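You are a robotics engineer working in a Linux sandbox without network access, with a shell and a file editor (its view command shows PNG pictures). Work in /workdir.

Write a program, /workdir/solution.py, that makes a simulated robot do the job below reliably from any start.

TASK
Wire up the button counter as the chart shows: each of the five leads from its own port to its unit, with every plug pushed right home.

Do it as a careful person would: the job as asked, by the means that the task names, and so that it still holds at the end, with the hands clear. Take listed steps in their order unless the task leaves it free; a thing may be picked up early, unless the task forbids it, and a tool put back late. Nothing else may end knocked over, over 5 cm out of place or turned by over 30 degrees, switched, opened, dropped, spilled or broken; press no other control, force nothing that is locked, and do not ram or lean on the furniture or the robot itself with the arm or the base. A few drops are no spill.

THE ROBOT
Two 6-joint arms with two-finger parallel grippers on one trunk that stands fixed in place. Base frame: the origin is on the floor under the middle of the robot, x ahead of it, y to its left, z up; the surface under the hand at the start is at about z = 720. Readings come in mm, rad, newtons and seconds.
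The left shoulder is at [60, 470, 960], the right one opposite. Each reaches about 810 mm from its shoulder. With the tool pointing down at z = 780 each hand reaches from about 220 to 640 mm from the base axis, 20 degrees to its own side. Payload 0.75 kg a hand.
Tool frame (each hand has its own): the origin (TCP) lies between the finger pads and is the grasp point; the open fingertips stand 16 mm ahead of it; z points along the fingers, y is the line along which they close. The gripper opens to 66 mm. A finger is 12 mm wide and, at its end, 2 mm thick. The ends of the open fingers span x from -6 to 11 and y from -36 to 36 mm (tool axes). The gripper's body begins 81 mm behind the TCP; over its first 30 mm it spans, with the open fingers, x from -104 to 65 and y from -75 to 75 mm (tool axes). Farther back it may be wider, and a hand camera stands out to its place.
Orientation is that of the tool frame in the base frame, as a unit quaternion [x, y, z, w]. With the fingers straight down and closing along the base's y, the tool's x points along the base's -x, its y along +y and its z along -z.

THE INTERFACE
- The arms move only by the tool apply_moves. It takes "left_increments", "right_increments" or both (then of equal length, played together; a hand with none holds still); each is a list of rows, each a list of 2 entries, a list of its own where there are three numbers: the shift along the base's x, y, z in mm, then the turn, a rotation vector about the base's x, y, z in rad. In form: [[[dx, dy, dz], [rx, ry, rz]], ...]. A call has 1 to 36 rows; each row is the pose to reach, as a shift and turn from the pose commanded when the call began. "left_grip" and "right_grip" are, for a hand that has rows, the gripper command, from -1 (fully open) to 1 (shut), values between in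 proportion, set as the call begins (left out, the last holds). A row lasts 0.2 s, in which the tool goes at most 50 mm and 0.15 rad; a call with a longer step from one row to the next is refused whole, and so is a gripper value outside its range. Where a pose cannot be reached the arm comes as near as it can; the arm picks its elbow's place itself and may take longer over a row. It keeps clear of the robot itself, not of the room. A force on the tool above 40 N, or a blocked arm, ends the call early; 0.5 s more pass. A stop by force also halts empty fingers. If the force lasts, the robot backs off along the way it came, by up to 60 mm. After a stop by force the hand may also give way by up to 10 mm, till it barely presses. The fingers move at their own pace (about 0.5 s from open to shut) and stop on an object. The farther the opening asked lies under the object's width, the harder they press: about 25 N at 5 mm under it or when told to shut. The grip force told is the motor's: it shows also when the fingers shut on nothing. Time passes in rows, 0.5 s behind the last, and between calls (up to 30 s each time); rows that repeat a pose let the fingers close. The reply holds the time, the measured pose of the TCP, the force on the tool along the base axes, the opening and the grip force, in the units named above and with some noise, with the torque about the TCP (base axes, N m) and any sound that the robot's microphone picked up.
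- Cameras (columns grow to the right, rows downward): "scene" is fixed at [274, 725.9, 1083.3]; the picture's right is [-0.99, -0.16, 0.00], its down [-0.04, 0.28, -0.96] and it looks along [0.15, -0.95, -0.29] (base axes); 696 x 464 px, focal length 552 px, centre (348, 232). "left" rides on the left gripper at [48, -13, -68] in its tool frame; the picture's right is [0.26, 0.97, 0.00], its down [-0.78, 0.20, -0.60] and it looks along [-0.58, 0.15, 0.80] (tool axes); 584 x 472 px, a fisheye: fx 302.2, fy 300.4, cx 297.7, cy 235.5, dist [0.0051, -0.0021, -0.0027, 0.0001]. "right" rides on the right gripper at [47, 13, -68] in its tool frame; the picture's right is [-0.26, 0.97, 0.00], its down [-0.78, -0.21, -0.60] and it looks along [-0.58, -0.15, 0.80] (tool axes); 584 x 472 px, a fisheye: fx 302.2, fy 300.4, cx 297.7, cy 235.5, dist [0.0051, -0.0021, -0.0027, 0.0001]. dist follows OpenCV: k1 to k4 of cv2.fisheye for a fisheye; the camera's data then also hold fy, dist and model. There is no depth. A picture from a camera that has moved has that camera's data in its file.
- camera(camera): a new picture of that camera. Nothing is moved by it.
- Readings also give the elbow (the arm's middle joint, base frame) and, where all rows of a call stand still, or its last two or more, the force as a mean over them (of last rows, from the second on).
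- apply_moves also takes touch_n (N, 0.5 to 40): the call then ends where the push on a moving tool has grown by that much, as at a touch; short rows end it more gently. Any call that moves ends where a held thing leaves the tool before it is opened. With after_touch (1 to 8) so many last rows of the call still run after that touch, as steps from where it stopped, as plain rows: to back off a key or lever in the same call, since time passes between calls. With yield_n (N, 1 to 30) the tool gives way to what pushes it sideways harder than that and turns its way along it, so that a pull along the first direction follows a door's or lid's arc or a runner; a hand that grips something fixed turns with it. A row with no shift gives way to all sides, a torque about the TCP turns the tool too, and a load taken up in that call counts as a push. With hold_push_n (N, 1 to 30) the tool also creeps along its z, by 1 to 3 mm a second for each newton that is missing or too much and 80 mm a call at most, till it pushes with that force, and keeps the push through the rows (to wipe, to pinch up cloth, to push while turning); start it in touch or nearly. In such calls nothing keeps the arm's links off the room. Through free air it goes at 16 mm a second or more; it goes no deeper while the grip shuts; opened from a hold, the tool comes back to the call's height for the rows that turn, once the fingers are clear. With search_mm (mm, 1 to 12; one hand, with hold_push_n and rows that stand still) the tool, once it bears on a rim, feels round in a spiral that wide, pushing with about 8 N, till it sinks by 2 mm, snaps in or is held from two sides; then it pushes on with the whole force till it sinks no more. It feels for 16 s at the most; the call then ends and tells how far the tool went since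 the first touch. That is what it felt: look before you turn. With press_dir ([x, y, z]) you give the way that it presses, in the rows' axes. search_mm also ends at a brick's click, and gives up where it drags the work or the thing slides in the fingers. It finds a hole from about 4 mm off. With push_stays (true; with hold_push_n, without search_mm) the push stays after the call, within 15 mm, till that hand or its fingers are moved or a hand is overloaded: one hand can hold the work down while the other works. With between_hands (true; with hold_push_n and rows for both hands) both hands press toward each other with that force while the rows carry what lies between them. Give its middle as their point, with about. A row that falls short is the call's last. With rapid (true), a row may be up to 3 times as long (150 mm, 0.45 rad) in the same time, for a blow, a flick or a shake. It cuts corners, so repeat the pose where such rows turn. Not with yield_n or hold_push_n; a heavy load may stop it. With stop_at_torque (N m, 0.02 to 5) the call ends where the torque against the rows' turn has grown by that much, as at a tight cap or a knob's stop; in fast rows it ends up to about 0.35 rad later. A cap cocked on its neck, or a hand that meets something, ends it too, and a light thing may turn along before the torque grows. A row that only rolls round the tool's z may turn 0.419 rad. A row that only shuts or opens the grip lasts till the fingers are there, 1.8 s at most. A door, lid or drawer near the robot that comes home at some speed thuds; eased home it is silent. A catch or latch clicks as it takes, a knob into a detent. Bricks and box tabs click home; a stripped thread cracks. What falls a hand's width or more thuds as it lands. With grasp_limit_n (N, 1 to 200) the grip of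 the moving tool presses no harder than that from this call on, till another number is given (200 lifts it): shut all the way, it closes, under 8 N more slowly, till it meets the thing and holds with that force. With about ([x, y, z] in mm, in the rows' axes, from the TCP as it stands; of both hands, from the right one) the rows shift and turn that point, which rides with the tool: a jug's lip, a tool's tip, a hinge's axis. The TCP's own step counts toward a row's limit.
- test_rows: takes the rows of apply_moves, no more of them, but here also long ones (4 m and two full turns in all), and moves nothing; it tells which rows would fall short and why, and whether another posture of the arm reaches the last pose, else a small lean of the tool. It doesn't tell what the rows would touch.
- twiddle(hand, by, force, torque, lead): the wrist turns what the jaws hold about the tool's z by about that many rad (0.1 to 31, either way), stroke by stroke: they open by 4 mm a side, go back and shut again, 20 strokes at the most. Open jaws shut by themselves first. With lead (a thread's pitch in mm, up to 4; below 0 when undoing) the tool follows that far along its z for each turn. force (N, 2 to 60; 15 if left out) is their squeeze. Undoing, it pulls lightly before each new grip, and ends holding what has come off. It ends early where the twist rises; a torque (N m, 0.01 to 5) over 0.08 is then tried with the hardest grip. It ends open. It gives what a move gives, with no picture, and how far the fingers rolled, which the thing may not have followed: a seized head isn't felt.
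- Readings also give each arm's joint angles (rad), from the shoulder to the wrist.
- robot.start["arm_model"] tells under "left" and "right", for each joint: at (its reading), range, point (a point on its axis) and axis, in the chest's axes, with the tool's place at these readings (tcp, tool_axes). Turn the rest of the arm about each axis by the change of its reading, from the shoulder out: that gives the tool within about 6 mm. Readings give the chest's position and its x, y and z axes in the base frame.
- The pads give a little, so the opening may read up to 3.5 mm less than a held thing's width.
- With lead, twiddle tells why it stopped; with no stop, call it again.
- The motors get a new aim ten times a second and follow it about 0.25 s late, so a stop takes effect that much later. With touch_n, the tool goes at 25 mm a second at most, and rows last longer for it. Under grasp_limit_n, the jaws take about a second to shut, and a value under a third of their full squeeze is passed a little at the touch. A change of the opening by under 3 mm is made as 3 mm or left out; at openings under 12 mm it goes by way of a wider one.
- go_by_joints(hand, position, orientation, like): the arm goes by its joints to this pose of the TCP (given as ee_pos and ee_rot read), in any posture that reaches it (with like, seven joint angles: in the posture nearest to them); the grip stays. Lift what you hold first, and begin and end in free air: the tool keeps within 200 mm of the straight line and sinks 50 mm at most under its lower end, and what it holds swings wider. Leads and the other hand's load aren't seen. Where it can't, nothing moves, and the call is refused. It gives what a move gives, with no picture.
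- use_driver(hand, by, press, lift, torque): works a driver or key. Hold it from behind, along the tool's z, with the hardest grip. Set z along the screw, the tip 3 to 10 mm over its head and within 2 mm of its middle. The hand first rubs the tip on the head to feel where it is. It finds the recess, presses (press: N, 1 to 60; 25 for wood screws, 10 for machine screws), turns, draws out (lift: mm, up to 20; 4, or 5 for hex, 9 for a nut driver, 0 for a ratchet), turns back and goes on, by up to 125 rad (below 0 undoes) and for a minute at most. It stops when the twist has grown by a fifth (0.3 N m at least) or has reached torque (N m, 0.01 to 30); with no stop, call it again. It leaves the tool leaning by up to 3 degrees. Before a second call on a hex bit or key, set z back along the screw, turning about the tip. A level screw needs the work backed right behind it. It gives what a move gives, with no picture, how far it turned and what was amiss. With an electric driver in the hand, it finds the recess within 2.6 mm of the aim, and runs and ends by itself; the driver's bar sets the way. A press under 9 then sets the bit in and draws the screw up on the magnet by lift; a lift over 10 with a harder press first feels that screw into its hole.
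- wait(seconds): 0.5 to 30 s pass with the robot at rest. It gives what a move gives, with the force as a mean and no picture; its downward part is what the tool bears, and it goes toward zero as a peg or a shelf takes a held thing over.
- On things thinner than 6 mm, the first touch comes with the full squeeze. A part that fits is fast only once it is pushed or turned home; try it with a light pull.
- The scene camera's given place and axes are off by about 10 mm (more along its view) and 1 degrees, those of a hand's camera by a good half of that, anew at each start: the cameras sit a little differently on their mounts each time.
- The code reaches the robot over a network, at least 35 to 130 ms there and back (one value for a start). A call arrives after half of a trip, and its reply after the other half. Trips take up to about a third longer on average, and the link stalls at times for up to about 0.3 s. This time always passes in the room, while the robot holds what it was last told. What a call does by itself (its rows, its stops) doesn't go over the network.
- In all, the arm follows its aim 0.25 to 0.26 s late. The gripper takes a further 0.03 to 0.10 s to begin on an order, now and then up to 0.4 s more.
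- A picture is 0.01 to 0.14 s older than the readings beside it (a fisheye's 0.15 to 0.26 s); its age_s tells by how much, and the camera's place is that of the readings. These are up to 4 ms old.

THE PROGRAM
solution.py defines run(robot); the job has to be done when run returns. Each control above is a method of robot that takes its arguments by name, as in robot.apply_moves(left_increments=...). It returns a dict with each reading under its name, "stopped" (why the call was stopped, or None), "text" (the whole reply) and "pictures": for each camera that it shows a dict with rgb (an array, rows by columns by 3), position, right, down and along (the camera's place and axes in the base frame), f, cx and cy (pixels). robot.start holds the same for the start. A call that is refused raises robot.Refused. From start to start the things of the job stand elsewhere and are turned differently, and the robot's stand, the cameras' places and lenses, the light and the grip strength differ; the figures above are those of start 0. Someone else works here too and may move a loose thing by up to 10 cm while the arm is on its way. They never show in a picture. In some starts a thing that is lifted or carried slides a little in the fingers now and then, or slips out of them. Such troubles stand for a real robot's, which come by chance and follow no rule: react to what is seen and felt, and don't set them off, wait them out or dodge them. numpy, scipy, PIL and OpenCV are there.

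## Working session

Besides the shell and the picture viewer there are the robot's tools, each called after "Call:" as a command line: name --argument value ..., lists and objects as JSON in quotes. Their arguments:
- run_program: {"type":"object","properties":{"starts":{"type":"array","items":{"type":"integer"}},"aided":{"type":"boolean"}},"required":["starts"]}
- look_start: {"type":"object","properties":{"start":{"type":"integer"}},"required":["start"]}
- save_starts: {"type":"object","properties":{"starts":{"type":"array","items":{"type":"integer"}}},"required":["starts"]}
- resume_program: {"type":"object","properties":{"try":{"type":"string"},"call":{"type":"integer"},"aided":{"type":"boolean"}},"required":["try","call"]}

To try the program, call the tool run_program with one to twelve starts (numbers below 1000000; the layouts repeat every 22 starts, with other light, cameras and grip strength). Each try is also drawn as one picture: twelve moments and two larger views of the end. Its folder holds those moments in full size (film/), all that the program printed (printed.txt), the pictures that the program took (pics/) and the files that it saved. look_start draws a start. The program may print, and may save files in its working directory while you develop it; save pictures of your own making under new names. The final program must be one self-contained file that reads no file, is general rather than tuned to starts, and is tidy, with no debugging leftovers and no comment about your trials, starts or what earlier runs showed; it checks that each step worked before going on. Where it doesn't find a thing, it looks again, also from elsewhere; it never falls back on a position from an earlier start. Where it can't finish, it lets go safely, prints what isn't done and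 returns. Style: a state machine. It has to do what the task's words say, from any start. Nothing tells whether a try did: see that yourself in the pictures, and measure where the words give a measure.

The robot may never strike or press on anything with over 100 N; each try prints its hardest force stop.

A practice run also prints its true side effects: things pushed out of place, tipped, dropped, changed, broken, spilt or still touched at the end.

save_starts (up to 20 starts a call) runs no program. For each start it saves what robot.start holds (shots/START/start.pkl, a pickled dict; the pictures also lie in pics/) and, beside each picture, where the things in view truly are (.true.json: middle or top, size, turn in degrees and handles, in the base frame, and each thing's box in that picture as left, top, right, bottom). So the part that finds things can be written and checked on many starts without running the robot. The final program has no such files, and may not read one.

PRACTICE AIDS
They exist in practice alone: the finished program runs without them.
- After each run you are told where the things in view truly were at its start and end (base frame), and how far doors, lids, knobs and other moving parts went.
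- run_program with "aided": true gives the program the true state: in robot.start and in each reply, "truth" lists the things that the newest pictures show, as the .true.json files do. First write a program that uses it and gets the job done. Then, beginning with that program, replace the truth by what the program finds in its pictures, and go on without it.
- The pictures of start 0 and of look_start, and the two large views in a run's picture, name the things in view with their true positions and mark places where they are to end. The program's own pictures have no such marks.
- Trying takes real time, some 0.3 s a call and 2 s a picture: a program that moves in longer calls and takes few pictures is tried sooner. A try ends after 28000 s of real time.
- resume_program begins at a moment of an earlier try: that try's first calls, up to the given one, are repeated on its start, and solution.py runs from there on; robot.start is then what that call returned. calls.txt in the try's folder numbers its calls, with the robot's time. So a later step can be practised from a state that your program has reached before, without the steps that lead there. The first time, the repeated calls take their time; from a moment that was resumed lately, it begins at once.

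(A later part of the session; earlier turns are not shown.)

```bash
cd /workdir && cat src/f_job.py
```

```text
# ---------------------------------------------------------------- the job

# Poses of the hands (x, y, z, yaw, lean): for learning the arms' errors from the print, and for overlooking the table.
TOURS = {
    "right": [(-110, -40, 60, 0, 42), (-90, -60, 40, 75, 25), (-90, -150, 60, 5, 35),
              (-80, -40, 40, -45, 25), (-70, -10, 25, 10, 35), (-70, -270, 60, -10, 25)],
    "left": [(-110, 130, 60, -15, 42), (-90, 110, 40, -65, 25), (-80, 200, 70, -5, 38),
             (-80, 160, 40, 25, 30), (-70, 100, 25, -10, 38), (-70, 300, 60, -10, 35)],
}
OVERLOOKS = [(x, y, 210, 0, lean) for y in (-330, -60, 230) for x, lean in ((-150, 10), (-240, 0))]

# Where a pin is aimed, try after try, in steps of what its socket forgives.
AIMS = [(0, 0), (0, 0), (0, -1), (0, 1), (1, 0), (-1, 0), (0.7, 1.7), (-0.7, -1.7), (-0.7, 1.7), (0.7, -1.7)]
# How far a pin's tip rises when the soft joints begin to push.
TIP_RISE = 1.2

# How a plug is worked in, row by row, as a lift and a roll (degrees): a round one is twisted, a keyed one rocked.
TWIST = [(-1, 4), (-1, 7), (0, 3), (1, -4), (1, -7), (0, -3), (0, 0)]
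ROCK = [(-2, 0), (-2, 0), (2, 0), (2, 0), (-2, 0), (-2, 0), (2, 0), (2, 0), (0, 0)]
STILL = [(0, 0)] * 2


class Seating:
    """A plug that is in a port: how to hold and see it, the push that snapped it home, and how far it stands out."""

    def __init__(self, plan, hold, roll):
        lean = np.degrees(np.arcsin(hold[2, 0]))
        self.plan, self.roll = plan._replace(grasp=Grasp(17, lean, 0, 0, 0)), roll
        self.hold = inv(shift(-17) @ turn(0, 180 - lean) @ shift(z=-13))
        self.view = shift(-5, 0, 5) @ at_port(plan.port, roll=roll) @ inv(self.hold) @ shift(z=-60)
        self.snap_force, self.gap, self.pushes = None, 0.0, 0
        self.home = self.checked = self.strained = self.missed = False


class Job:
    """The state machine. Each state is a method that returns the next one."""

    MOST_STEPS, MOST_CHOICES, MOST_BLIND_SURVEYS, MOST_PUSHES = 600, 110, 4, 5
    HARDEST_PUSH, HARDEST_AT_RIM = 25.0, 16.0

    def __init__(self, robot):
        self.rig, self.table = Rig(robot), Table()
        self.wanted, self.seatings = {lead: list(lead.ports) for lead in LEADS}, {}
        self.planner = Planner(self.rig.arms, self.table, self.wanted)
        self.arm, self.focus, self.blind_surveys, self.stirred = self.rig.arms[1], np.array([-150, 230]), 0, False
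        # The plug at hand: its pose in the tool, the tool's pose where it was lifted, and how putting it in goes.
        self.plan = self.hold = self.lifted = self.aim = self.snap_force = None
        self.roll = self.misses = self.choices = 0

    def run(self):
        state = self.calibrate
        for _ in range(self.MOST_STEPS):
            try:
                state = state()
            except self.rig.robot.Refused as refusal:
                print("A call was refused:", refusal)
                state = self.recover
            if state is None:
                break
        self.finish()

    # -- helpers

    @property
    def lead(self):
        return self.plan.plug.lead

    def park(self):
        self.arm.travel(hand_pose(-200, 70 + 400 * self.arm.sign, 170, 0, 25), opening=66)

    def use(self, arm):
        """One arm works at a time, while the other waits at its own side."""
        if arm is not self.arm:
            self.park()
            self.arm = arm
        return arm

    def look_at_table(self):
        picture = self.arm.look()
        camera = self.arm.camera(picture)
        self.table.update(picture, camera, self.wanted)
        for port, seating in self.seatings.items():
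            seating.missed |= not seating.checked and vacant(picture, camera, seating.plan.plug.lead, port)
        return picture

    def unfinished(self):
        """Whether a port is still empty, and it is worth going on."""
        patient = self.choices <= self.MOST_CHOICES and self.blind_surveys <= self.MOST_BLIND_SURVEYS
        return patient and any(self.wanted.values())

    def confirm(self, point):
        """Whether a plug of the lead at hand is known to lie at a point; it then counts as inspected."""
        seen = [plug for plug in self.table.plugs_of(self.lead) if plug.near(point, 25)]
        for plug in seen:
            plug.inspected = True
        return bool(seen)

    def holds_plug(self):
        return self.arm.width > (BOOT_WIDTH if self.plan.grasp.by_boot else BODY_HEIGHT) - 2.5

    def holds_upright(self):
        """Whether a plug is held so that it can be put in: a keyed one not by its body's broad faces."""
        if self.plan.grasp.by_boot:
            return abs(self.arm.width - BOOT_WIDTH) < 2.5
        return self.arm.width > self.lead.width - 3

    def holds_anything(self):
        return self.arm.width > 0.35

    def let_go(self):
        """Opens the fingers a little and draws them off along their length."""
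        self.arm.grip(max(self.arm.width, self.lead.width) + 10)
        self.arm.move(self.arm.pose @ shift(z=-60))

    def lay(self, tool):
        """Lays what is held on the table with the tool at about this pose, and looks where the plug has got to."""
        arm = self.arm
        tool = shift(z=max(0.5, 1 - PORT_HEIGHT - apply(tool, np.vstack(fingers(30)))[:, 2].min())) @ tool
        self.focus = (tool @ self.hold @ BODY_MIDDLE)[:2, 3]
        if not arm.travel(shift(z=25) @ tool, height=40) and self.holds_anything():
            return False
        arm.move(tool)
        self.let_go()
        arm.move(tool @ shift(z=-90), opening=50)
        self.look_at_table()
        self.confirm(self.focus)
        return True

    def setback(self):
        self.planner.setbacks.append(self.plan)

    def note_tug(self):
        """What was carried has caught on something, so any plug that was home may have been pulled."""
        for seating in self.seatings.values():
            seating.strained = True

    def tip(self):
        """Where the held plug's tip is: how deep in the port, and how far (y, z) aside of its middle."""
        return apply(self.arm.pose @ self.hold, [self.lead.pin, 0, 0]) - [0, self.plan.port.y, 0]

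    def on_line(self):
        return self.holds_plug() and np.linalg.norm(self.tip()[1:]) < 5.8

    def tool_at(self, depth, y=0.0, z=0.0, roll=0.0):
        """The tool's pose that puts the held plug's tip there."""
        return at_port(self.plan.port, depth - self.lead.pin, y, z, self.roll + roll) @ inv(self.hold)

    def press(self, force, still=False, aim=(0, 0)):
        """Pushes the held plug on, and listens for its snap. Returns how deep it is."""
        depth, rock = max(self.tip()[0], 0) + 1, self.lead.keyed and not self.plan.grasp.by_boot
        motion = STILL if still else ROCK if rock else TWIST
        poses = [self.tool_at(depth, aim[0], aim[1] + lift, roll) for lift, roll in motion]
        self.arm.press(poses, [0, self.plan.port.y, 0], force)
        if self.arm.reply.get("heard") and self.tip()[0] > self.lead.pin - 5:
            self.snap_force = self.snap_force or force
        return self.tip()[0]

    def ease_off(self):
        self.arm.press([self.arm.pose], [0, self.plan.port.y, 0], 0)

    def seated(self):
        """The pose of the plug in the port at hand by a new picture, or None if none is seen there."""
        picture = self.arm.look()
        self.rig.sight(picture)
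        return fit_seated(picture, self.lead, at_port(self.plan.port, roll=self.roll))

    # -- states

    def calibrate(self):
        """Each hand looks at the units' print from several sides, and again from elsewhere if it sees too little."""
        for arm in self.rig.arms:
            self.use(arm)
            for offset in (shift(), shift(-25, -20 * arm.sign, 15), shift(-10, 30 * arm.sign, 30)):
                if len(arm.sightings) < Arm.SIGHTINGS_NEEDED:
                    for view in TOURS[arm.side]:
                        arm.travel(offset @ hand_pose(*view), height=0, opening=66)
                        self.rig.sight(arm.look())
            if len(arm.sightings) < Arm.SIGHTINGS_NEEDED:
                print("The counter and its units were not found.")
                return None
        return self.survey

    def survey(self):
        """Overlooks the table till all loose plugs are known, and at least once after the leads were `stirred`.

        A hidden plug is sought along its cable. Each survey that follows a fruitless one looks from other places.
        """
        offset = shift(0, 45 * (-1) ** self.blind_surveys, -60) if self.blind_surveys else shift()
        yaw = 25 * ((self.blind_surveys + 1) // 2) * (-1) ** self.blind_surveys
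        for x, y, z, _, lean in sorted(OVERLOOKS, key=lambda view: np.hypot(*(view[:2] - self.focus))):
            if not self.stirred and len(self.table.plugs) == sum(map(len, self.wanted.values())):
                break
            self.use(self.rig.arms[int(y > 100)]).travel(offset @ hand_pose(x, y, z, yaw, lean), opening=66)
            self.look_at_table()
            self.stirred = False
        for lead, ports in self.wanted.items():
            known = [plug.middle for plug in self.table.plugs_of(lead)]
            known += [np.array([-70, port.y]) for port in lead.ports if port not in ports]
            if len(known) < 2:
                self.table.trace_end(lead, *known)
        return self.choose

    def choose(self):
        self.choices += 1
        if not self.unfinished() or any(seating.missed for seating in self.seatings.values()):
            return self.check
        plan = self.planner.choose(self.arm)
        if plan is None:
            self.blind_surveys += 1
            for lead in LEADS:
                self.table.forget(lead)
            return self.survey
        self.plan, self.focus = plan, plan.plug.middle[:2]
        return self.approach if plan.plug.inspected else self.inspect

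    def inspect(self):
        """Looks at the chosen plug from above: is it still there, and what lies around it?"""
        plug = self.plan.plug
        self.table.plugs[self.table.plugs.index(plug)] = Plug(plug.lead, plug.lying)
        if not self.use(self.plan.arm).travel(self.plan.tool @ shift(z=-90), opening=50):
            self.setback()
            return self.survey
        self.rig.sight(self.look_at_table())
        if self.confirm(plug.middle):
            return self.choose
        self.setback()
        return self.survey

    def approach(self):
        """Comes down toward the plug or its cable, and corrects the aim by a close look."""
        plug, grasp, arm = self.plan.plug, self.plan.grasp, self.use(self.plan.arm)
        plug.inspected = False
        arm.travel(self.plan.tool @ shift(z=-90), opening=grasp.opening(self.lead))
        for height in (80, 45) if grasp.by_cable else (35,):
            arm.move(self.plan.tool @ shift(z=-height))
            if grasp.by_cable:
                self.look_at_table()
                spot = self.table.align(self.lead, self.plan.spot)
            else:
                picture = arm.look()
                pose, share = fit_lying(picture, arm.camera(picture), self.lead, plug.pose, [2, 2, 1.5, 6, 3, 4])
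                spot = Plug(self.lead, pose).lying @ shift(-grasp.back) if share > 0.35 else None
            if spot is None or collides(grasp.tool(self.lead, spot) @ shift(z=-3), 0):
                self.setback()
                arm.move(self.plan.tool @ shift(z=-90))
                return self.survey
            self.plan = self.plan._replace(spot=spot)
        return self.grasp

    def grasp(self):
        """Sets the fingers down on both sides, shuts them and checks what they have got."""
        arm, lead, grasp, tool = self.arm, self.lead, self.plan.grasp, self.plan.tool
        for height in (22, 10, 0):
            arm.move(tool @ shift(z=-height))
        if arm.pose[2, 3] - tool[2, 3] > 1:
            arm.move(shift(z=-0.5) @ tool)
        shut = arm.pose[2, 3] - tool[2, 3] < 7 and arm.grip(0) and arm.width < np.hypot(lead.width, BODY_HEIGHT)
        if not (shut and (self.holds_anything() if grasp.by_cable else self.holds_plug())):
            self.setback()
            self.let_go()
            return self.survey
        self.hold = grasp.hold(lead, inv(arm.pose) @ self.plan.spot)
        alone = self.plan.direct or arm.width < lead.width - 0.4 and not (grasp.by_cable or grasp.flip)
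        self.plan = self.plan._replace(direct=alone and self.holds_upright() and gripped_well(self.hold, 4))
        for seating in self.seatings.values():
            seating.checked = False
        self.table.forget(lead)
        self.stirred = True
        return self.lift

    def lift(self):
        """Draws the plug from under any lead that lies on it, raises it, and looks whether it came free."""
        arm, tool = self.arm, self.plan.tool
        self.lifted, self.misses = shift(*self.plan.slide) @ tool, 0
        arm.move(shift(z=5) @ tool)
        if not arm.travel(shift(z=6) @ self.lifted, height=-50):
            self.lifted = tool
            return self.put_back
        if not arm.travel(shift(z=75 if self.plan.direct else 55) @ self.lifted, height=-50):
            return self.put_back
        if self.holds_plug() and not self.plan.grasp.by_cable and draped(arm.look(), self.lead, self.hold):
            return self.put_back
        return self.present if self.plan.direct else self.set_down

    def present(self):
        """Holds the plug in front of its port and measures how it sits in the fingers."""
        arm, lead, port = self.arm, self.lead, self.plan.port
        cost, self.roll = best_roll(arm, lead, port, self.hold)
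        if cost == np.inf or self.misses == len(AIMS) or not self.holds_upright():
            return self.set_down
        if not arm.travel(showing(lead, port, self.roll) @ inv(self.hold), height=0 if self.misses else 45):
            return self.put_back
        hold, share = (fit_held_by_boot if self.plan.grasp.by_boot else fit_held)(arm.look(), lead, self.hold)
        if share < 0.3 or not self.holds_upright():
            return self.set_down
        self.hold = hold
        fit = gripped_well(hold, 5) and arm.strain(self.tool_at(lead.pin)) < 1.2
        return self.line_up if fit and not collides(self.tool_at(lead.pin - 4), lead.width) else self.set_down

    def line_up(self):
        """Brings the pin up to the socket."""
        arm, forgiven = self.arm, 1.2 if self.lead.keyed else 2.0
        target = self.aim = np.array(AIMS[self.misses]) * forgiven - [0, TIP_RISE]
        arm.move(self.tool_at(-45, target[0], target[1] + 5), self.tool_at(-24, *target))
        if not arm.reached(self.tool_at(-24)):
            return self.put_back
        self.rig.sight(arm.look())
        for again in range(4):
            for depth in (-24, -13, -3)[not again:]:
                arm.move(self.tool_at(depth, *target))
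            miss = self.tip()[1:] - self.aim
            if np.linalg.norm(miss) < forgiven / 2 or not self.holds_plug():
                break
            target = np.clip(target - 0.7 * miss, -10, 10)
        self.snap_force = None
        return self.enter if self.on_line() else self.back_off

    def enter(self):
        """Feels with a light push whether the pin goes in."""
        for force, least in ((4, -np.inf), (7, -np.inf), (8, 1.7), (11, 2.5), (14, 3.5)):
            depth = self.press(force, force < 8 or force == 8 and self.lead.keyed, self.aim)
            if depth < least or not self.on_line():
                return self.back_off
            if depth > 4.5:
                break
        return self.push

    def push(self):
        """Works the plug in, harder whenever it stalls, till it snaps home; one more push then beds it."""
        seating, depth, force, stalls = self.seatings.get(self.plan.port), self.tip()[0], 10.0, 0
        hardest = self.HARDEST_PUSH
        if seating and seating.snap_force and seating.gap < 5:
            force, stalls = seating.snap_force, 1
            hardest = min(hardest, force + (3 if seating.gap < 2 else 6))
        while not self.snap_force and stalls < 3 and depth < self.lead.pin + 4 and self.on_line():
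            gain = self.press(force) - depth
            depth += gain
            if gain < 1.5 and not self.snap_force:
                limit = hardest if seating or depth > self.lead.pin - 7 else self.HARDEST_AT_RIM
                stalls += force >= limit and gain < 0.7
                force = min(force + 3, limit)
        if self.snap_force:
            self.press(force)
        return self.release if self.snap_force or seating else self.back_off

    def back_off(self):
        """Draws a plug back that didn't snap home. One that resists this or has left the fingers may be in its port."""
        self.ease_off()
        if self.holds_plug():
            self.arm.move(shift(-max(self.tip()[0], 0) - 18) @ self.arm.pose)
        self.misses += 1
        return self.present if self.tip()[0] < 1 and self.holds_plug() else self.release

    def release(self):
        """Eases off, lets go and looks whether the plug is home."""
        arm, lead, port = self.arm, self.lead, self.plan.port
        self.ease_off()
        if port in self.wanted[lead]:
            self.wanted[lead].remove(port)
            self.seatings[port] = Seating(self.plan, self.hold, self.roll)
        seating, held, felt = self.seatings[port], self.holds_plug(), np.clip(lead.pin - self.tip()[0], 0, lead.pin)
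        self.let_go()
        arm.move(seating.view, opening=50)
        pose = self.seated()
        if pose is None and not held and seating.pushes:
            self.wanted[lead] = [other for other in lead.ports if other is port or other in self.wanted[lead]]
            del self.seatings[port]
            return self.recover
        seating.gap, seating.pushes = felt if pose is None else -pose[0, 3], seating.pushes + 1
        seating.snap_force = self.snap_force or seating.snap_force
        near = 3 if seating.snap_force else 0.8 if seating.pushes > 1 else -np.inf
        seating.home, seating.strained = seating.gap < near and (held or pose is not None), False
        self.focus, self.blind_surveys = np.array([-150, np.mean([other.y for other in lead.ports])]), 0
        return self.survey if seating.home or seating.pushes >= self.MOST_PUSHES else self.reseat

    def reseat(self):
        """Takes hold of a plug that may stand out of its port, to push it again."""
        seating = self.seatings[self.plan.port]
        self.plan, self.hold, self.snap_force = seating.plan, seating.hold, None
        arm, tool = self.use(self.plan.arm), self.tool_at(self.lead.pin - seating.gap)
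        arm.travel(tool @ shift(z=-50), opening=self.lead.width + 12)
        for height in (25, 12, 0):
            arm.move(tool @ shift(z=-height))
        arm.grip(0)
        return self.push if self.holds_plug() else self.release

    def set_down(self):
        """Lays the held plug on a clear spot, to be taken anew."""
        if not self.holds_anything() or self.plan.grasp.by_boot:
            return self.put_back
        if self.holds_plug() and not self.holds_upright():
            self.hold = unrolled(self.hold) @ turn(0, 0, self.planner.tipping(self.plan.port))
        place = self.planner.place(self.plan, self.hold, self.lifted @ self.hold)
        return self.survey if place is not None and self.lay(place @ inv(self.hold)) else self.put_back

    def put_back(self):
        """Returns a plug that has caught on something to where it was lifted, which takes the strain off."""
        self.setback()
        self.note_tug()
        return self.survey if self.holds_anything() and self.lay(self.lifted) else self.recover

    def recover(self):
        """After a plug was lost from the fingers: gets clear and seeks it."""
        self.focus = self.arm.pose[:2, 3]
        self.arm.grip(max(self.arm.width + 8, 26))
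        self.arm.move(shift(z=max(0, 70 - self.arm.pose[2, 3])) @ self.arm.pose)
        if self.plan:
            self.table.forget(self.lead)
        return self.survey

    def check(self):
        """Looks at a port whose plug was missed in a picture, and at the end at all; in any doubt it pushes again."""
        for port, seating in sorted(self.seatings.items(), key=lambda item: (item[1].plan.arm.sign, item[0].y)):
            if seating.checked or self.unfinished() and not seating.missed:
                continue
            seating.checked, seating.missed, self.plan, self.roll = True, False, seating.plan, seating.roll
            self.use(seating.plan.arm).travel(seating.view, height=40, opening=50)
            pose = self.seated()
            seating.gap = 0.0 if pose is None else -pose[0, 3]
            seating.home = not (pose is None or seating.strained) and seating.gap < 1 and abs(heading(pose)) < 3
            if not seating.home:
                return self.reseat
        return self.survey if self.unfinished() else None

    def finish(self):
        if self.arm.squeeze > 5 and self.holds_anything():
            self.ease_off()
            if self.tip()[0] < 1:
                self.lay(self.lifted)
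            if self.arm.squeeze > 5:
                self.let_go()
        self.park()
        missing = [f"{lead.colour} lead at {port.name}" for lead in LEADS for port in lead.ports
                   if port not in self.seatings or not self.seatings[port].home]
        print("Not pushed home: " + ", ".join(missing) if missing else "All five leads are plugged in.")


def run(robot):
    Job(robot).run()
```

```bash
cd /workdir && cat src/e_plan.py
```

```text
# ---------------------------------------------------------------- choosing what to take, and how

class Grasp(NamedTuple):
    """A way to take a lying plug: how far behind its front, how the hand is turned (degrees), and
    how far the fingertips stay above the table. A high grasp passes over cables that lie beside the plug.

    A keyed plug that stands on its side is taken by its round boot. The hand then makes the quarter turn
    from being tilted one way at the table to being tilted the other way at the port.
    """

    back: int
    lean: float
    roll: float
    flip: float
    clear: float

    @property
    def by_cable(self):
        return self.back > BOOT_END

    @property
    def by_boot(self):
        return self.back == BOOT_END

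    @property
    def firm(self):
        """Whether a plug that is held this way can be pushed into a port."""
        return 10 < self.back < 21 and abs(self.roll) + self.lean / 2 < 28 and not self.flip and self.clear < 2

    @property
    def cost(self):
        if self.by_boot:
            return abs(self.lean + 25) / 50
        return ((0.5 + self.back / 150 if self.by_cable else abs(self.back - 15) / 14)
                + abs(self.lean - 20) / 50 + (self.roll / 18) ** 2 + self.flip / 180
                + (self.clear > 2) * (0.5 + self.lean / 30))

    def opening(self, lead):
        return 20 if self.by_cable else BOOT_WIDTH + 7 if self.by_boot else lead.width + (7 if self.roll else 10)

    def attitude(self, lead):
        """The pose of the plug that is to be taken against that of one that lies flat."""
        roll = turn(0, 0, -90 * self.by_boot * np.sign(self.roll))
        return shift(z=lead.rise(roll)) @ roll

    def tool(self, lead, spot):
        """The tool's pose for a spot on a lead; the spot's x points toward the pin."""
        pose = turn(self.flip, 0, self.roll) @ turn(0, 180 - self.lean)
        pose[2, 3] = self.attitude(lead)[2, 3]
        lowest = apply(pose, np.vstack(fingers(self.opening(lead))))[:, 2].min()
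        return spot @ pose @ shift(z=(self.clear - BODY_HEIGHT / 2 - lowest) / pose[2, 2])

    def hold(self, lead, spot):
        """A plug's pose in the tool once the pads have centred a spot on it and turned its body flat against them."""
        if self.by_boot:
            return spot @ shift(self.back) @ self.attitude(lead)
        along, side = unit(spot[:3, 0] * [1, 0, 1]), np.array([0, -1 if self.flip else 1, 0])
        return pose_of(np.array([along, side, np.cross(along, side)]).T, spot[:3, 3] * [1, 0, 1]) @ shift(self.back)


GRASPS = [Grasp(*choice) for choice in (
    *product((15, 11, 20, 5, 26), (4, 11, 18, 26, 34), (0, -10, 10, -15, 15, -20, 20), (0, 180), (0.7,)),
    *product((15, 11, 20, 5, 26), (4, 11, 18), (0,), (0, 180), (5.2,)),
    *product((BOOT_END,), (-10, -20, -30, -40), (-32, 32), (180,), (0,)),
    *product(range(50, 231, 12), (4, 18, 34), (0,), (0, 180), (-0.3,)))]


class Plan(NamedTuple):
    """A plug to take at a spot, and the slide along the table that frees it from under other leads.

    Its cable is likely to stay at the `pivot`, so much `tail` behind the boot. Unless the plug
    goes `direct` to its port, it is only to be laid down somewhere handier.
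    """

    plug: Plug
    partner: Plug
    port: Port
    grasp: Grasp
    spot: np.ndarray
    slide: np.ndarray
    pivot: np.ndarray
    tail: float
    arm: Arm = None
    direct: bool = False

    @property
    def tool(self):
        return self.grasp.tool(self.plug.lead, self.spot)


def gripped_well(hold, highest):
    """Whether the pads bear on the middle of a plug's body or on its boot, at most so far above its axis."""
    x, _, z = apply(inv(hold), [3, 0, 14])
    return (-26 < x < -10 or -45 < x < -34) and z < highest


def showing(lead, port, roll):
    """Where a plug is held in front of its port to be measured, with the bare table behind it."""
    return at_port(port, -lead.pin - 95, 0, 28, roll)


def best_roll(arm, lead, port, hold):
    """The handiest roll about the pin for putting in a plug that has the pose `hold` in the tool, with its cost."""
    options = [(np.inf, 0)]
    for roll in (0,) if lead.keyed else (0, -15, 15, -30, 30):
        tools = [pose @ inv(hold) for pose in (at_port(port, roll=roll), showing(lead, port, roll))]
        strain = max(arm.strain(tools[0]), arm.strain(tools[1]) - 0.3)
        if strain < 1 and not collides(tools[0], lead.width):
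            options.append((1.5 * strain ** 2 + abs(roll) / 60, roll))
    return min(options)


def course(lead, first, second, stiffness):
    """Points on the curve that a lead is likely to take between plugs at two poses; the second one may give way."""
    t, back, boot = np.linspace(0, 1, 40)[:, None], [-1, 0, 0], [-BOOT_END, 0, 0]
    weights = np.c_[(1 - t) ** 3, 3 * t * (1 - t) ** 2, 3 * t ** 2 * (1 - t), t ** 3]
    for reach in range(40, 500, 10):
        curve = weights @ np.vstack([apply(first, np.outer([0, reach], back) + boot),
                                     apply(second, np.outer([stiffness * reach, 0], back) + boot)])[:, :2]
        if np.linalg.norm(np.diff(curve, axis=0), axis=1).sum() > lead.length - 20:
            break
    return curve


class Planner:
    """Weighs the ways to take each loose plug.

    The counter's own ports are served first, so that no lead closes a loop over the plugs that lie before them.
    A plug near the table's edge is taken before its lead's other end, whose move could push it over,
    and one that lies below other leads' ports before their plugs bar the way to it.
    A keyed lead is seldom lifted by its cable, which would keep a kink that rolls its plugs on their sides.
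    """

    MOVING_COST, UNIT_PORT_COST = 3.0, 3.5

    def __init__(self, arms, table, wanted):
        self.arms, self.table, self.wanted = arms, table, wanted
        # The plans that failed, the places that plugs were moved from, and the ports whose plug lay on its side.
        self.setbacks, self.left, self.sidelong, self.port_costs = [], [], [], {}

    def tipping(self, port):
        """By how much to roll a plug that is held on its side when it is laid down.

        In turn it is left standing, to be taken by its boot, and tipped over to either side.
        """
        self.sidelong.append(port)
        return 0 if self._standing(port) else 45 * (-1) ** self.sidelong.count(port)

    def _standing(self, port):
        return self.sidelong.count(port) % 3 == 1

    def _partner(self, plug):
        return next((other for other in self.table.plugs_of(plug.lead) if other is not plug), None)

    def _port(self, plug):
        """The port that a plug belongs in: the left plug of a lead goes to its left port."""
        ports, partner = self.wanted[plug.lead], self._partner(plug)
        divide = partner.middle[1] if partner else np.mean([port.y for port in ports])
        return ports[0] if plug.middle[1] > divide else ports[-1]

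    def _port_cost(self, arm, lead, port, grasp):
        """How handy it is for an arm to put in a plug that it has taken with such a grasp."""
        grasp = grasp if grasp.by_boot else Grasp(15, grasp.lean, 0, 0, -1)
        if (arm, port, grasp) not in self.port_costs:
            hold = grasp.hold(lead, inv(grasp.tool(lead, np.eye(4))))
            self.port_costs[arm, port, grasp] = best_roll(arm, lead, port, hold)[0]
        return self.port_costs[arm, port, grasp]

    def _hindrance(self, plug, port):
        """What it costs to serve a port now: its lead may come to lie on loose plugs, or across their way."""
        lead, partner = plug.lead, self._partner(plug)
        if partner:
            curve = course(lead, at_port(port), partner.lying, 0.4)[:30]
        else:
            curve = course(lead, *map(at_port, lead.ports), 1)
        cost = self.UNIT_PORT_COST * (abs(port.y) > 100) + max(0, Table.EDGE + 20 - curve[:, 0].min()) / 30
        cost += (4 * partner.peril if partner else 0) - 3 * plug.peril
        empty = [socket for other in LEADS if other is not lead for socket in self.wanted[other]]
        if any(abs(plug.middle[1] - socket.y) < 80 for socket in empty):
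            cost -= 6 * np.clip((plug.middle[0] + 70) / 25, 0, 1)
        for other in self.table.plugs:
            if other.lead is not lead:
                body = apply(other.lying, [[[0, 0, 0]], [[-25, 0, 0]], [[-50, 0, 0]]])[..., :2]
                cost += 2 * np.exp(-(np.linalg.norm(curve - body, axis=2).min() / 35) ** 2)
                cost += 0.4 * ((other.middle[1] - port.y) * (self._port(other).y - port.y) < 0)
        return cost

    def _clutter(self, lead, points, directions):
        """For each mm along a trail: other leads beside the plug or its cable, those over it, and its own colour."""
        across = np.arange(-16, 17)
        strip = points[:, None] + across[:, None] * (directions[:, None, ::-1] * [-1, 1])
        others = np.clip(2 * cv2.blur(self.table.read(self.table.others(lead), strip), (3, 3)) - 0.8, 0, 1)
        own = self.table.read(self.table.maps[lead], strip)
        beside = (others * (np.abs(across) < np.where(TRAIL > BOOT_END, 12, lead.width / 2 + 7)[:, None])).max(1)
        over = (others[:, 15:18].mean(1) > np.maximum(0.4, own[:, 15:18].mean(1))) & (TRAIL > -lead.pin)
        return beside, over, own[:, 13:20].max(1)

    def _ways(self, plug, port):
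        """The ways to take a plug, each with the risk that it snags and how much other leads lie beside the grasp."""
        points, directions = self.table.trail(plug)
        beside, over, own = self._clutter(plug.lead, points, directions)
        crossings, partner = TRAIL[over], self._partner(plug)
        for back, grasps in groupby(GRASPS, lambda grasp: grasp.back):
            zone, index = np.abs(TRAIL - back) < 11, back - TRAIL[0]
            if plug.fitted and (back < BOOT_END or back == BOOT_END and self._standing(port)):
                spot = plug.lying @ shift(-back)
            elif back > BOOT_END and own[zone].mean() > 0.6:
                spot = shift(*points[index], LYING) @ turn(np.degrees(np.arctan2(*directions[index, ::-1])))
            else:
                continue
            ahead, behind = crossings[crossings < back - 9], crossings[crossings >= back - 9].min(initial=999) - back
            length = ahead.max() + plug.lead.pin + 12 if len(ahead) else 20 * (behind > 120)
            length = min(length, 130) if plug.fitted else 110
            slid = spot[:2, 3] - length * spot[:2, 0]
            slid[0] = np.clip(slid[0], min(spot[0, 3], Table.EDGE + 30), -60 if length > 20 else max(spot[0, 3], -60))
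            snag = 5 * np.clip(1.3 - (behind - length) / 80, 0, 1) + 3 * (behind < 11) + length / 150
            snag += max(0, Table.EDGE + 22 - spot[0, 3]) / 2
            slide, pivot = np.r_[slid - spot[:2, 3], 0], min(back + np.clip(behind, 100, 190), TRAIL[-1])
            for grasp in grasps:
                plan = Plan(plug, partner, port, grasp, spot, slide, points[pivot - TRAIL[0]], pivot - BOOT_END)
                yield plan, snag, beside[zone].mean() * (0.25 if grasp.clear > 2 else 1)

    def _options(self, plug, busy):
        """The plans for one plug, with their costs short of what the arm's reach adds."""
        lead, port = plug.lead, self._port(plug)
        setbacks = [old.grasp for old in self.setbacks if old.plug.lead is lead and old.plug.near(plug.middle, 25)]
        order = self._hindrance(plug, port) + 2 * (not plug.fitted) - 0.5 * plug.inspected
        for way, snag, clutter in self._ways(plug, port):
            grasp = way.grasp
            cost = order + grasp.cost + snag + 4 * clutter + lead.keyed * grasp.by_cable * grasp.back / 45
            cost += (not grasp.by_boot) * (2 * self.sidelong.count(port) + 3 * self._standing(port))
            cost += sum(0.3 + 1.2 * (abs(old.back - grasp.back) < 14) + 0.5 * (old == grasp) for old in setbacks)
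            for arm in self.arms:
                plan, switch = way._replace(arm=arm), 0.3 * (arm is not busy)
                if not grasp.by_boot:
                    yield cost + switch + self.MOVING_COST, plan
                if (grasp.firm or grasp.by_boot) and plug.flat and clutter < 0.15:
                    yield cost + switch + self._port_cost(arm, lead, port, grasp), plan._replace(direct=True)

    def _reach_cost(self, arm, tool, opening):
        seated = [[-BODY_LENGTH - 12, 0, port.y - 7, port.y + 7, 6]
                  for lead in LEADS for port in lead.ports if port not in self.wanted[lead]]
        obstacles, above = np.vstack([OBSTACLES, *seated]), tool @ shift(z=-90)
        if collides(tool, opening, obstacles) or collides(above, 50):
            return np.inf
        strain = arm.strain(tool)
        return np.inf if strain > 1 or arm.strain(above) > 1.3 else strain ** 2

    def choose(self, busy):
        """The cheapest plan, or None. `busy` is the arm that is at work already."""
        options = [option for plug in self.table.plugs for option in self._options(plug, busy)]
        best, least = None, np.inf
        for cost, plan in sorted(options, key=lambda option: option[0]):
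            if cost >= least:
                break
            cost += self._reach_cost(plan.arm, plan.tool, plan.grasp.opening(plan.plug.lead))
            if cost < least and self._reach_cost(plan.arm, shift(*plan.slide) @ plan.tool, 12) < np.inf:
                best, least = plan, cost
        return best

    def place(self, plan, hold, lifted):
        """A clear place for a held plug, near the pose it was lifted from, where it can be taken to a port; or None."""
        lead, table, here = plan.plug.lead, self.table, (lifted @ BODY_MIDDLE)[:2, 3]
        free = cv2.blur(table.others(lead), (3, 3)) < 0.4
        if plan.partner:
            free &= np.linalg.norm(table.cells[..., :2] - plan.partner.middle[:2], axis=2) > 20
        room = cv2.distanceTransform(np.uint8(free), cv2.DIST_L2, 3)
        anchors = [np.array([-50, port.y]) for port in lead.ports if port not in self.wanted[lead]]
        self.left.append((lead, plan.plug.middle[:2]))
        options, trailing = [], np.clip((plan.grasp.back - 60) / 50, 0, 1)
        for x, y, yaw in product(range(-240, -69, 20), range(-480, 361, 20), range(-120, 121, 20)):
            pose = shift(x, y, LYING) @ turn(yaw) @ inv(BODY_MIDDLE)
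            axis = apply(pose, [[-back, 0, 0] for back in range(-lead.pin, max(plan.grasp.back, 70), 10)])
            stretch = sum(max(0, np.linalg.norm(axis[-1, :2] - anchor) + 100 - lead.length) for anchor in anchors)
            cost = np.clip(28 - table.read(room, axis), 0, None).max() / 6 + stretch / 20
            cost += np.hypot(*([x, y] - here)) / 150 + abs(heading(inv(lifted) @ pose)) / 120 + abs(x + 140) / 200
            cost += trailing * self._drag_cost(plan, pose) + (1 - trailing) * self._kink_cost(plan, pose)
            cost += sum(1.5 for other, place in self.left if other is lead and np.hypot(*([x, y] - place)) < 25)
            options.append((cost, pose))
        best, least = None, np.inf
        for cost, pose in sorted(options, key=lambda option: option[0]):
            if cost >= least:
                break
            cost += self._reach_cost(plan.arm, pose @ inv(hold), 30)
            if cost < least:
                cost += self._next_cost(lead, plan.port, pose)
            if cost < least:
                best, least = pose, cost
        return best

    @staticmethod
    def _drag_cost(plan, pose):
        """A plug that is held far back on its cable only trails: how far a pose is from one it can be drawn to."""
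        hand, back = apply(pose, [-plan.grasp.back, 0, 0]), plan.grasp.back
        pull = plan.plug.middle - hand
        return (np.linalg.norm(hand + back * unit(pull) - pose[:3, 3]) + 2 * max(0, back - np.linalg.norm(pull))) / 25

    @staticmethod
    def _kink_cost(plan, pose):
        """A cable that is pushed back or sharply bent rears up and rolls its plug, which matters for a keyed one."""
        chord = apply(pose, [-BOOT_END, 0, 0])[:2] - plan.pivot
        cost = max(0, np.degrees(np.arccos(unit(chord) @ pose[:2, 0])) - 25) / 30
        cost += max(0, 0.9 * plan.tail - np.linalg.norm(chord)) / 40
        return cost * (1 if plan.plug.lead.keyed else 0.3)

    def _next_cost(self, lead, port, pose):
        """How handy a plug that lies at a pose is to put into its port."""
        costs, grasps = [4.0], [Grasp(15, lean, 0, 0, 0.7) for lean in (11, 26)]
        if self._standing(port):
            costs, grasps = [8.0], [grasp for grasp in GRASPS if grasp.by_boot]
        for arm, grasp in product(self.arms, grasps):
            cost = self._port_cost(arm, lead, port, grasp)
            if cost < min(costs):
                tool = grasp.tool(lead, pose @ shift(-grasp.back))
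                costs.append(cost + 2 * self._reach_cost(arm, tool, grasp.opening(lead)))
        return min(costs)
```

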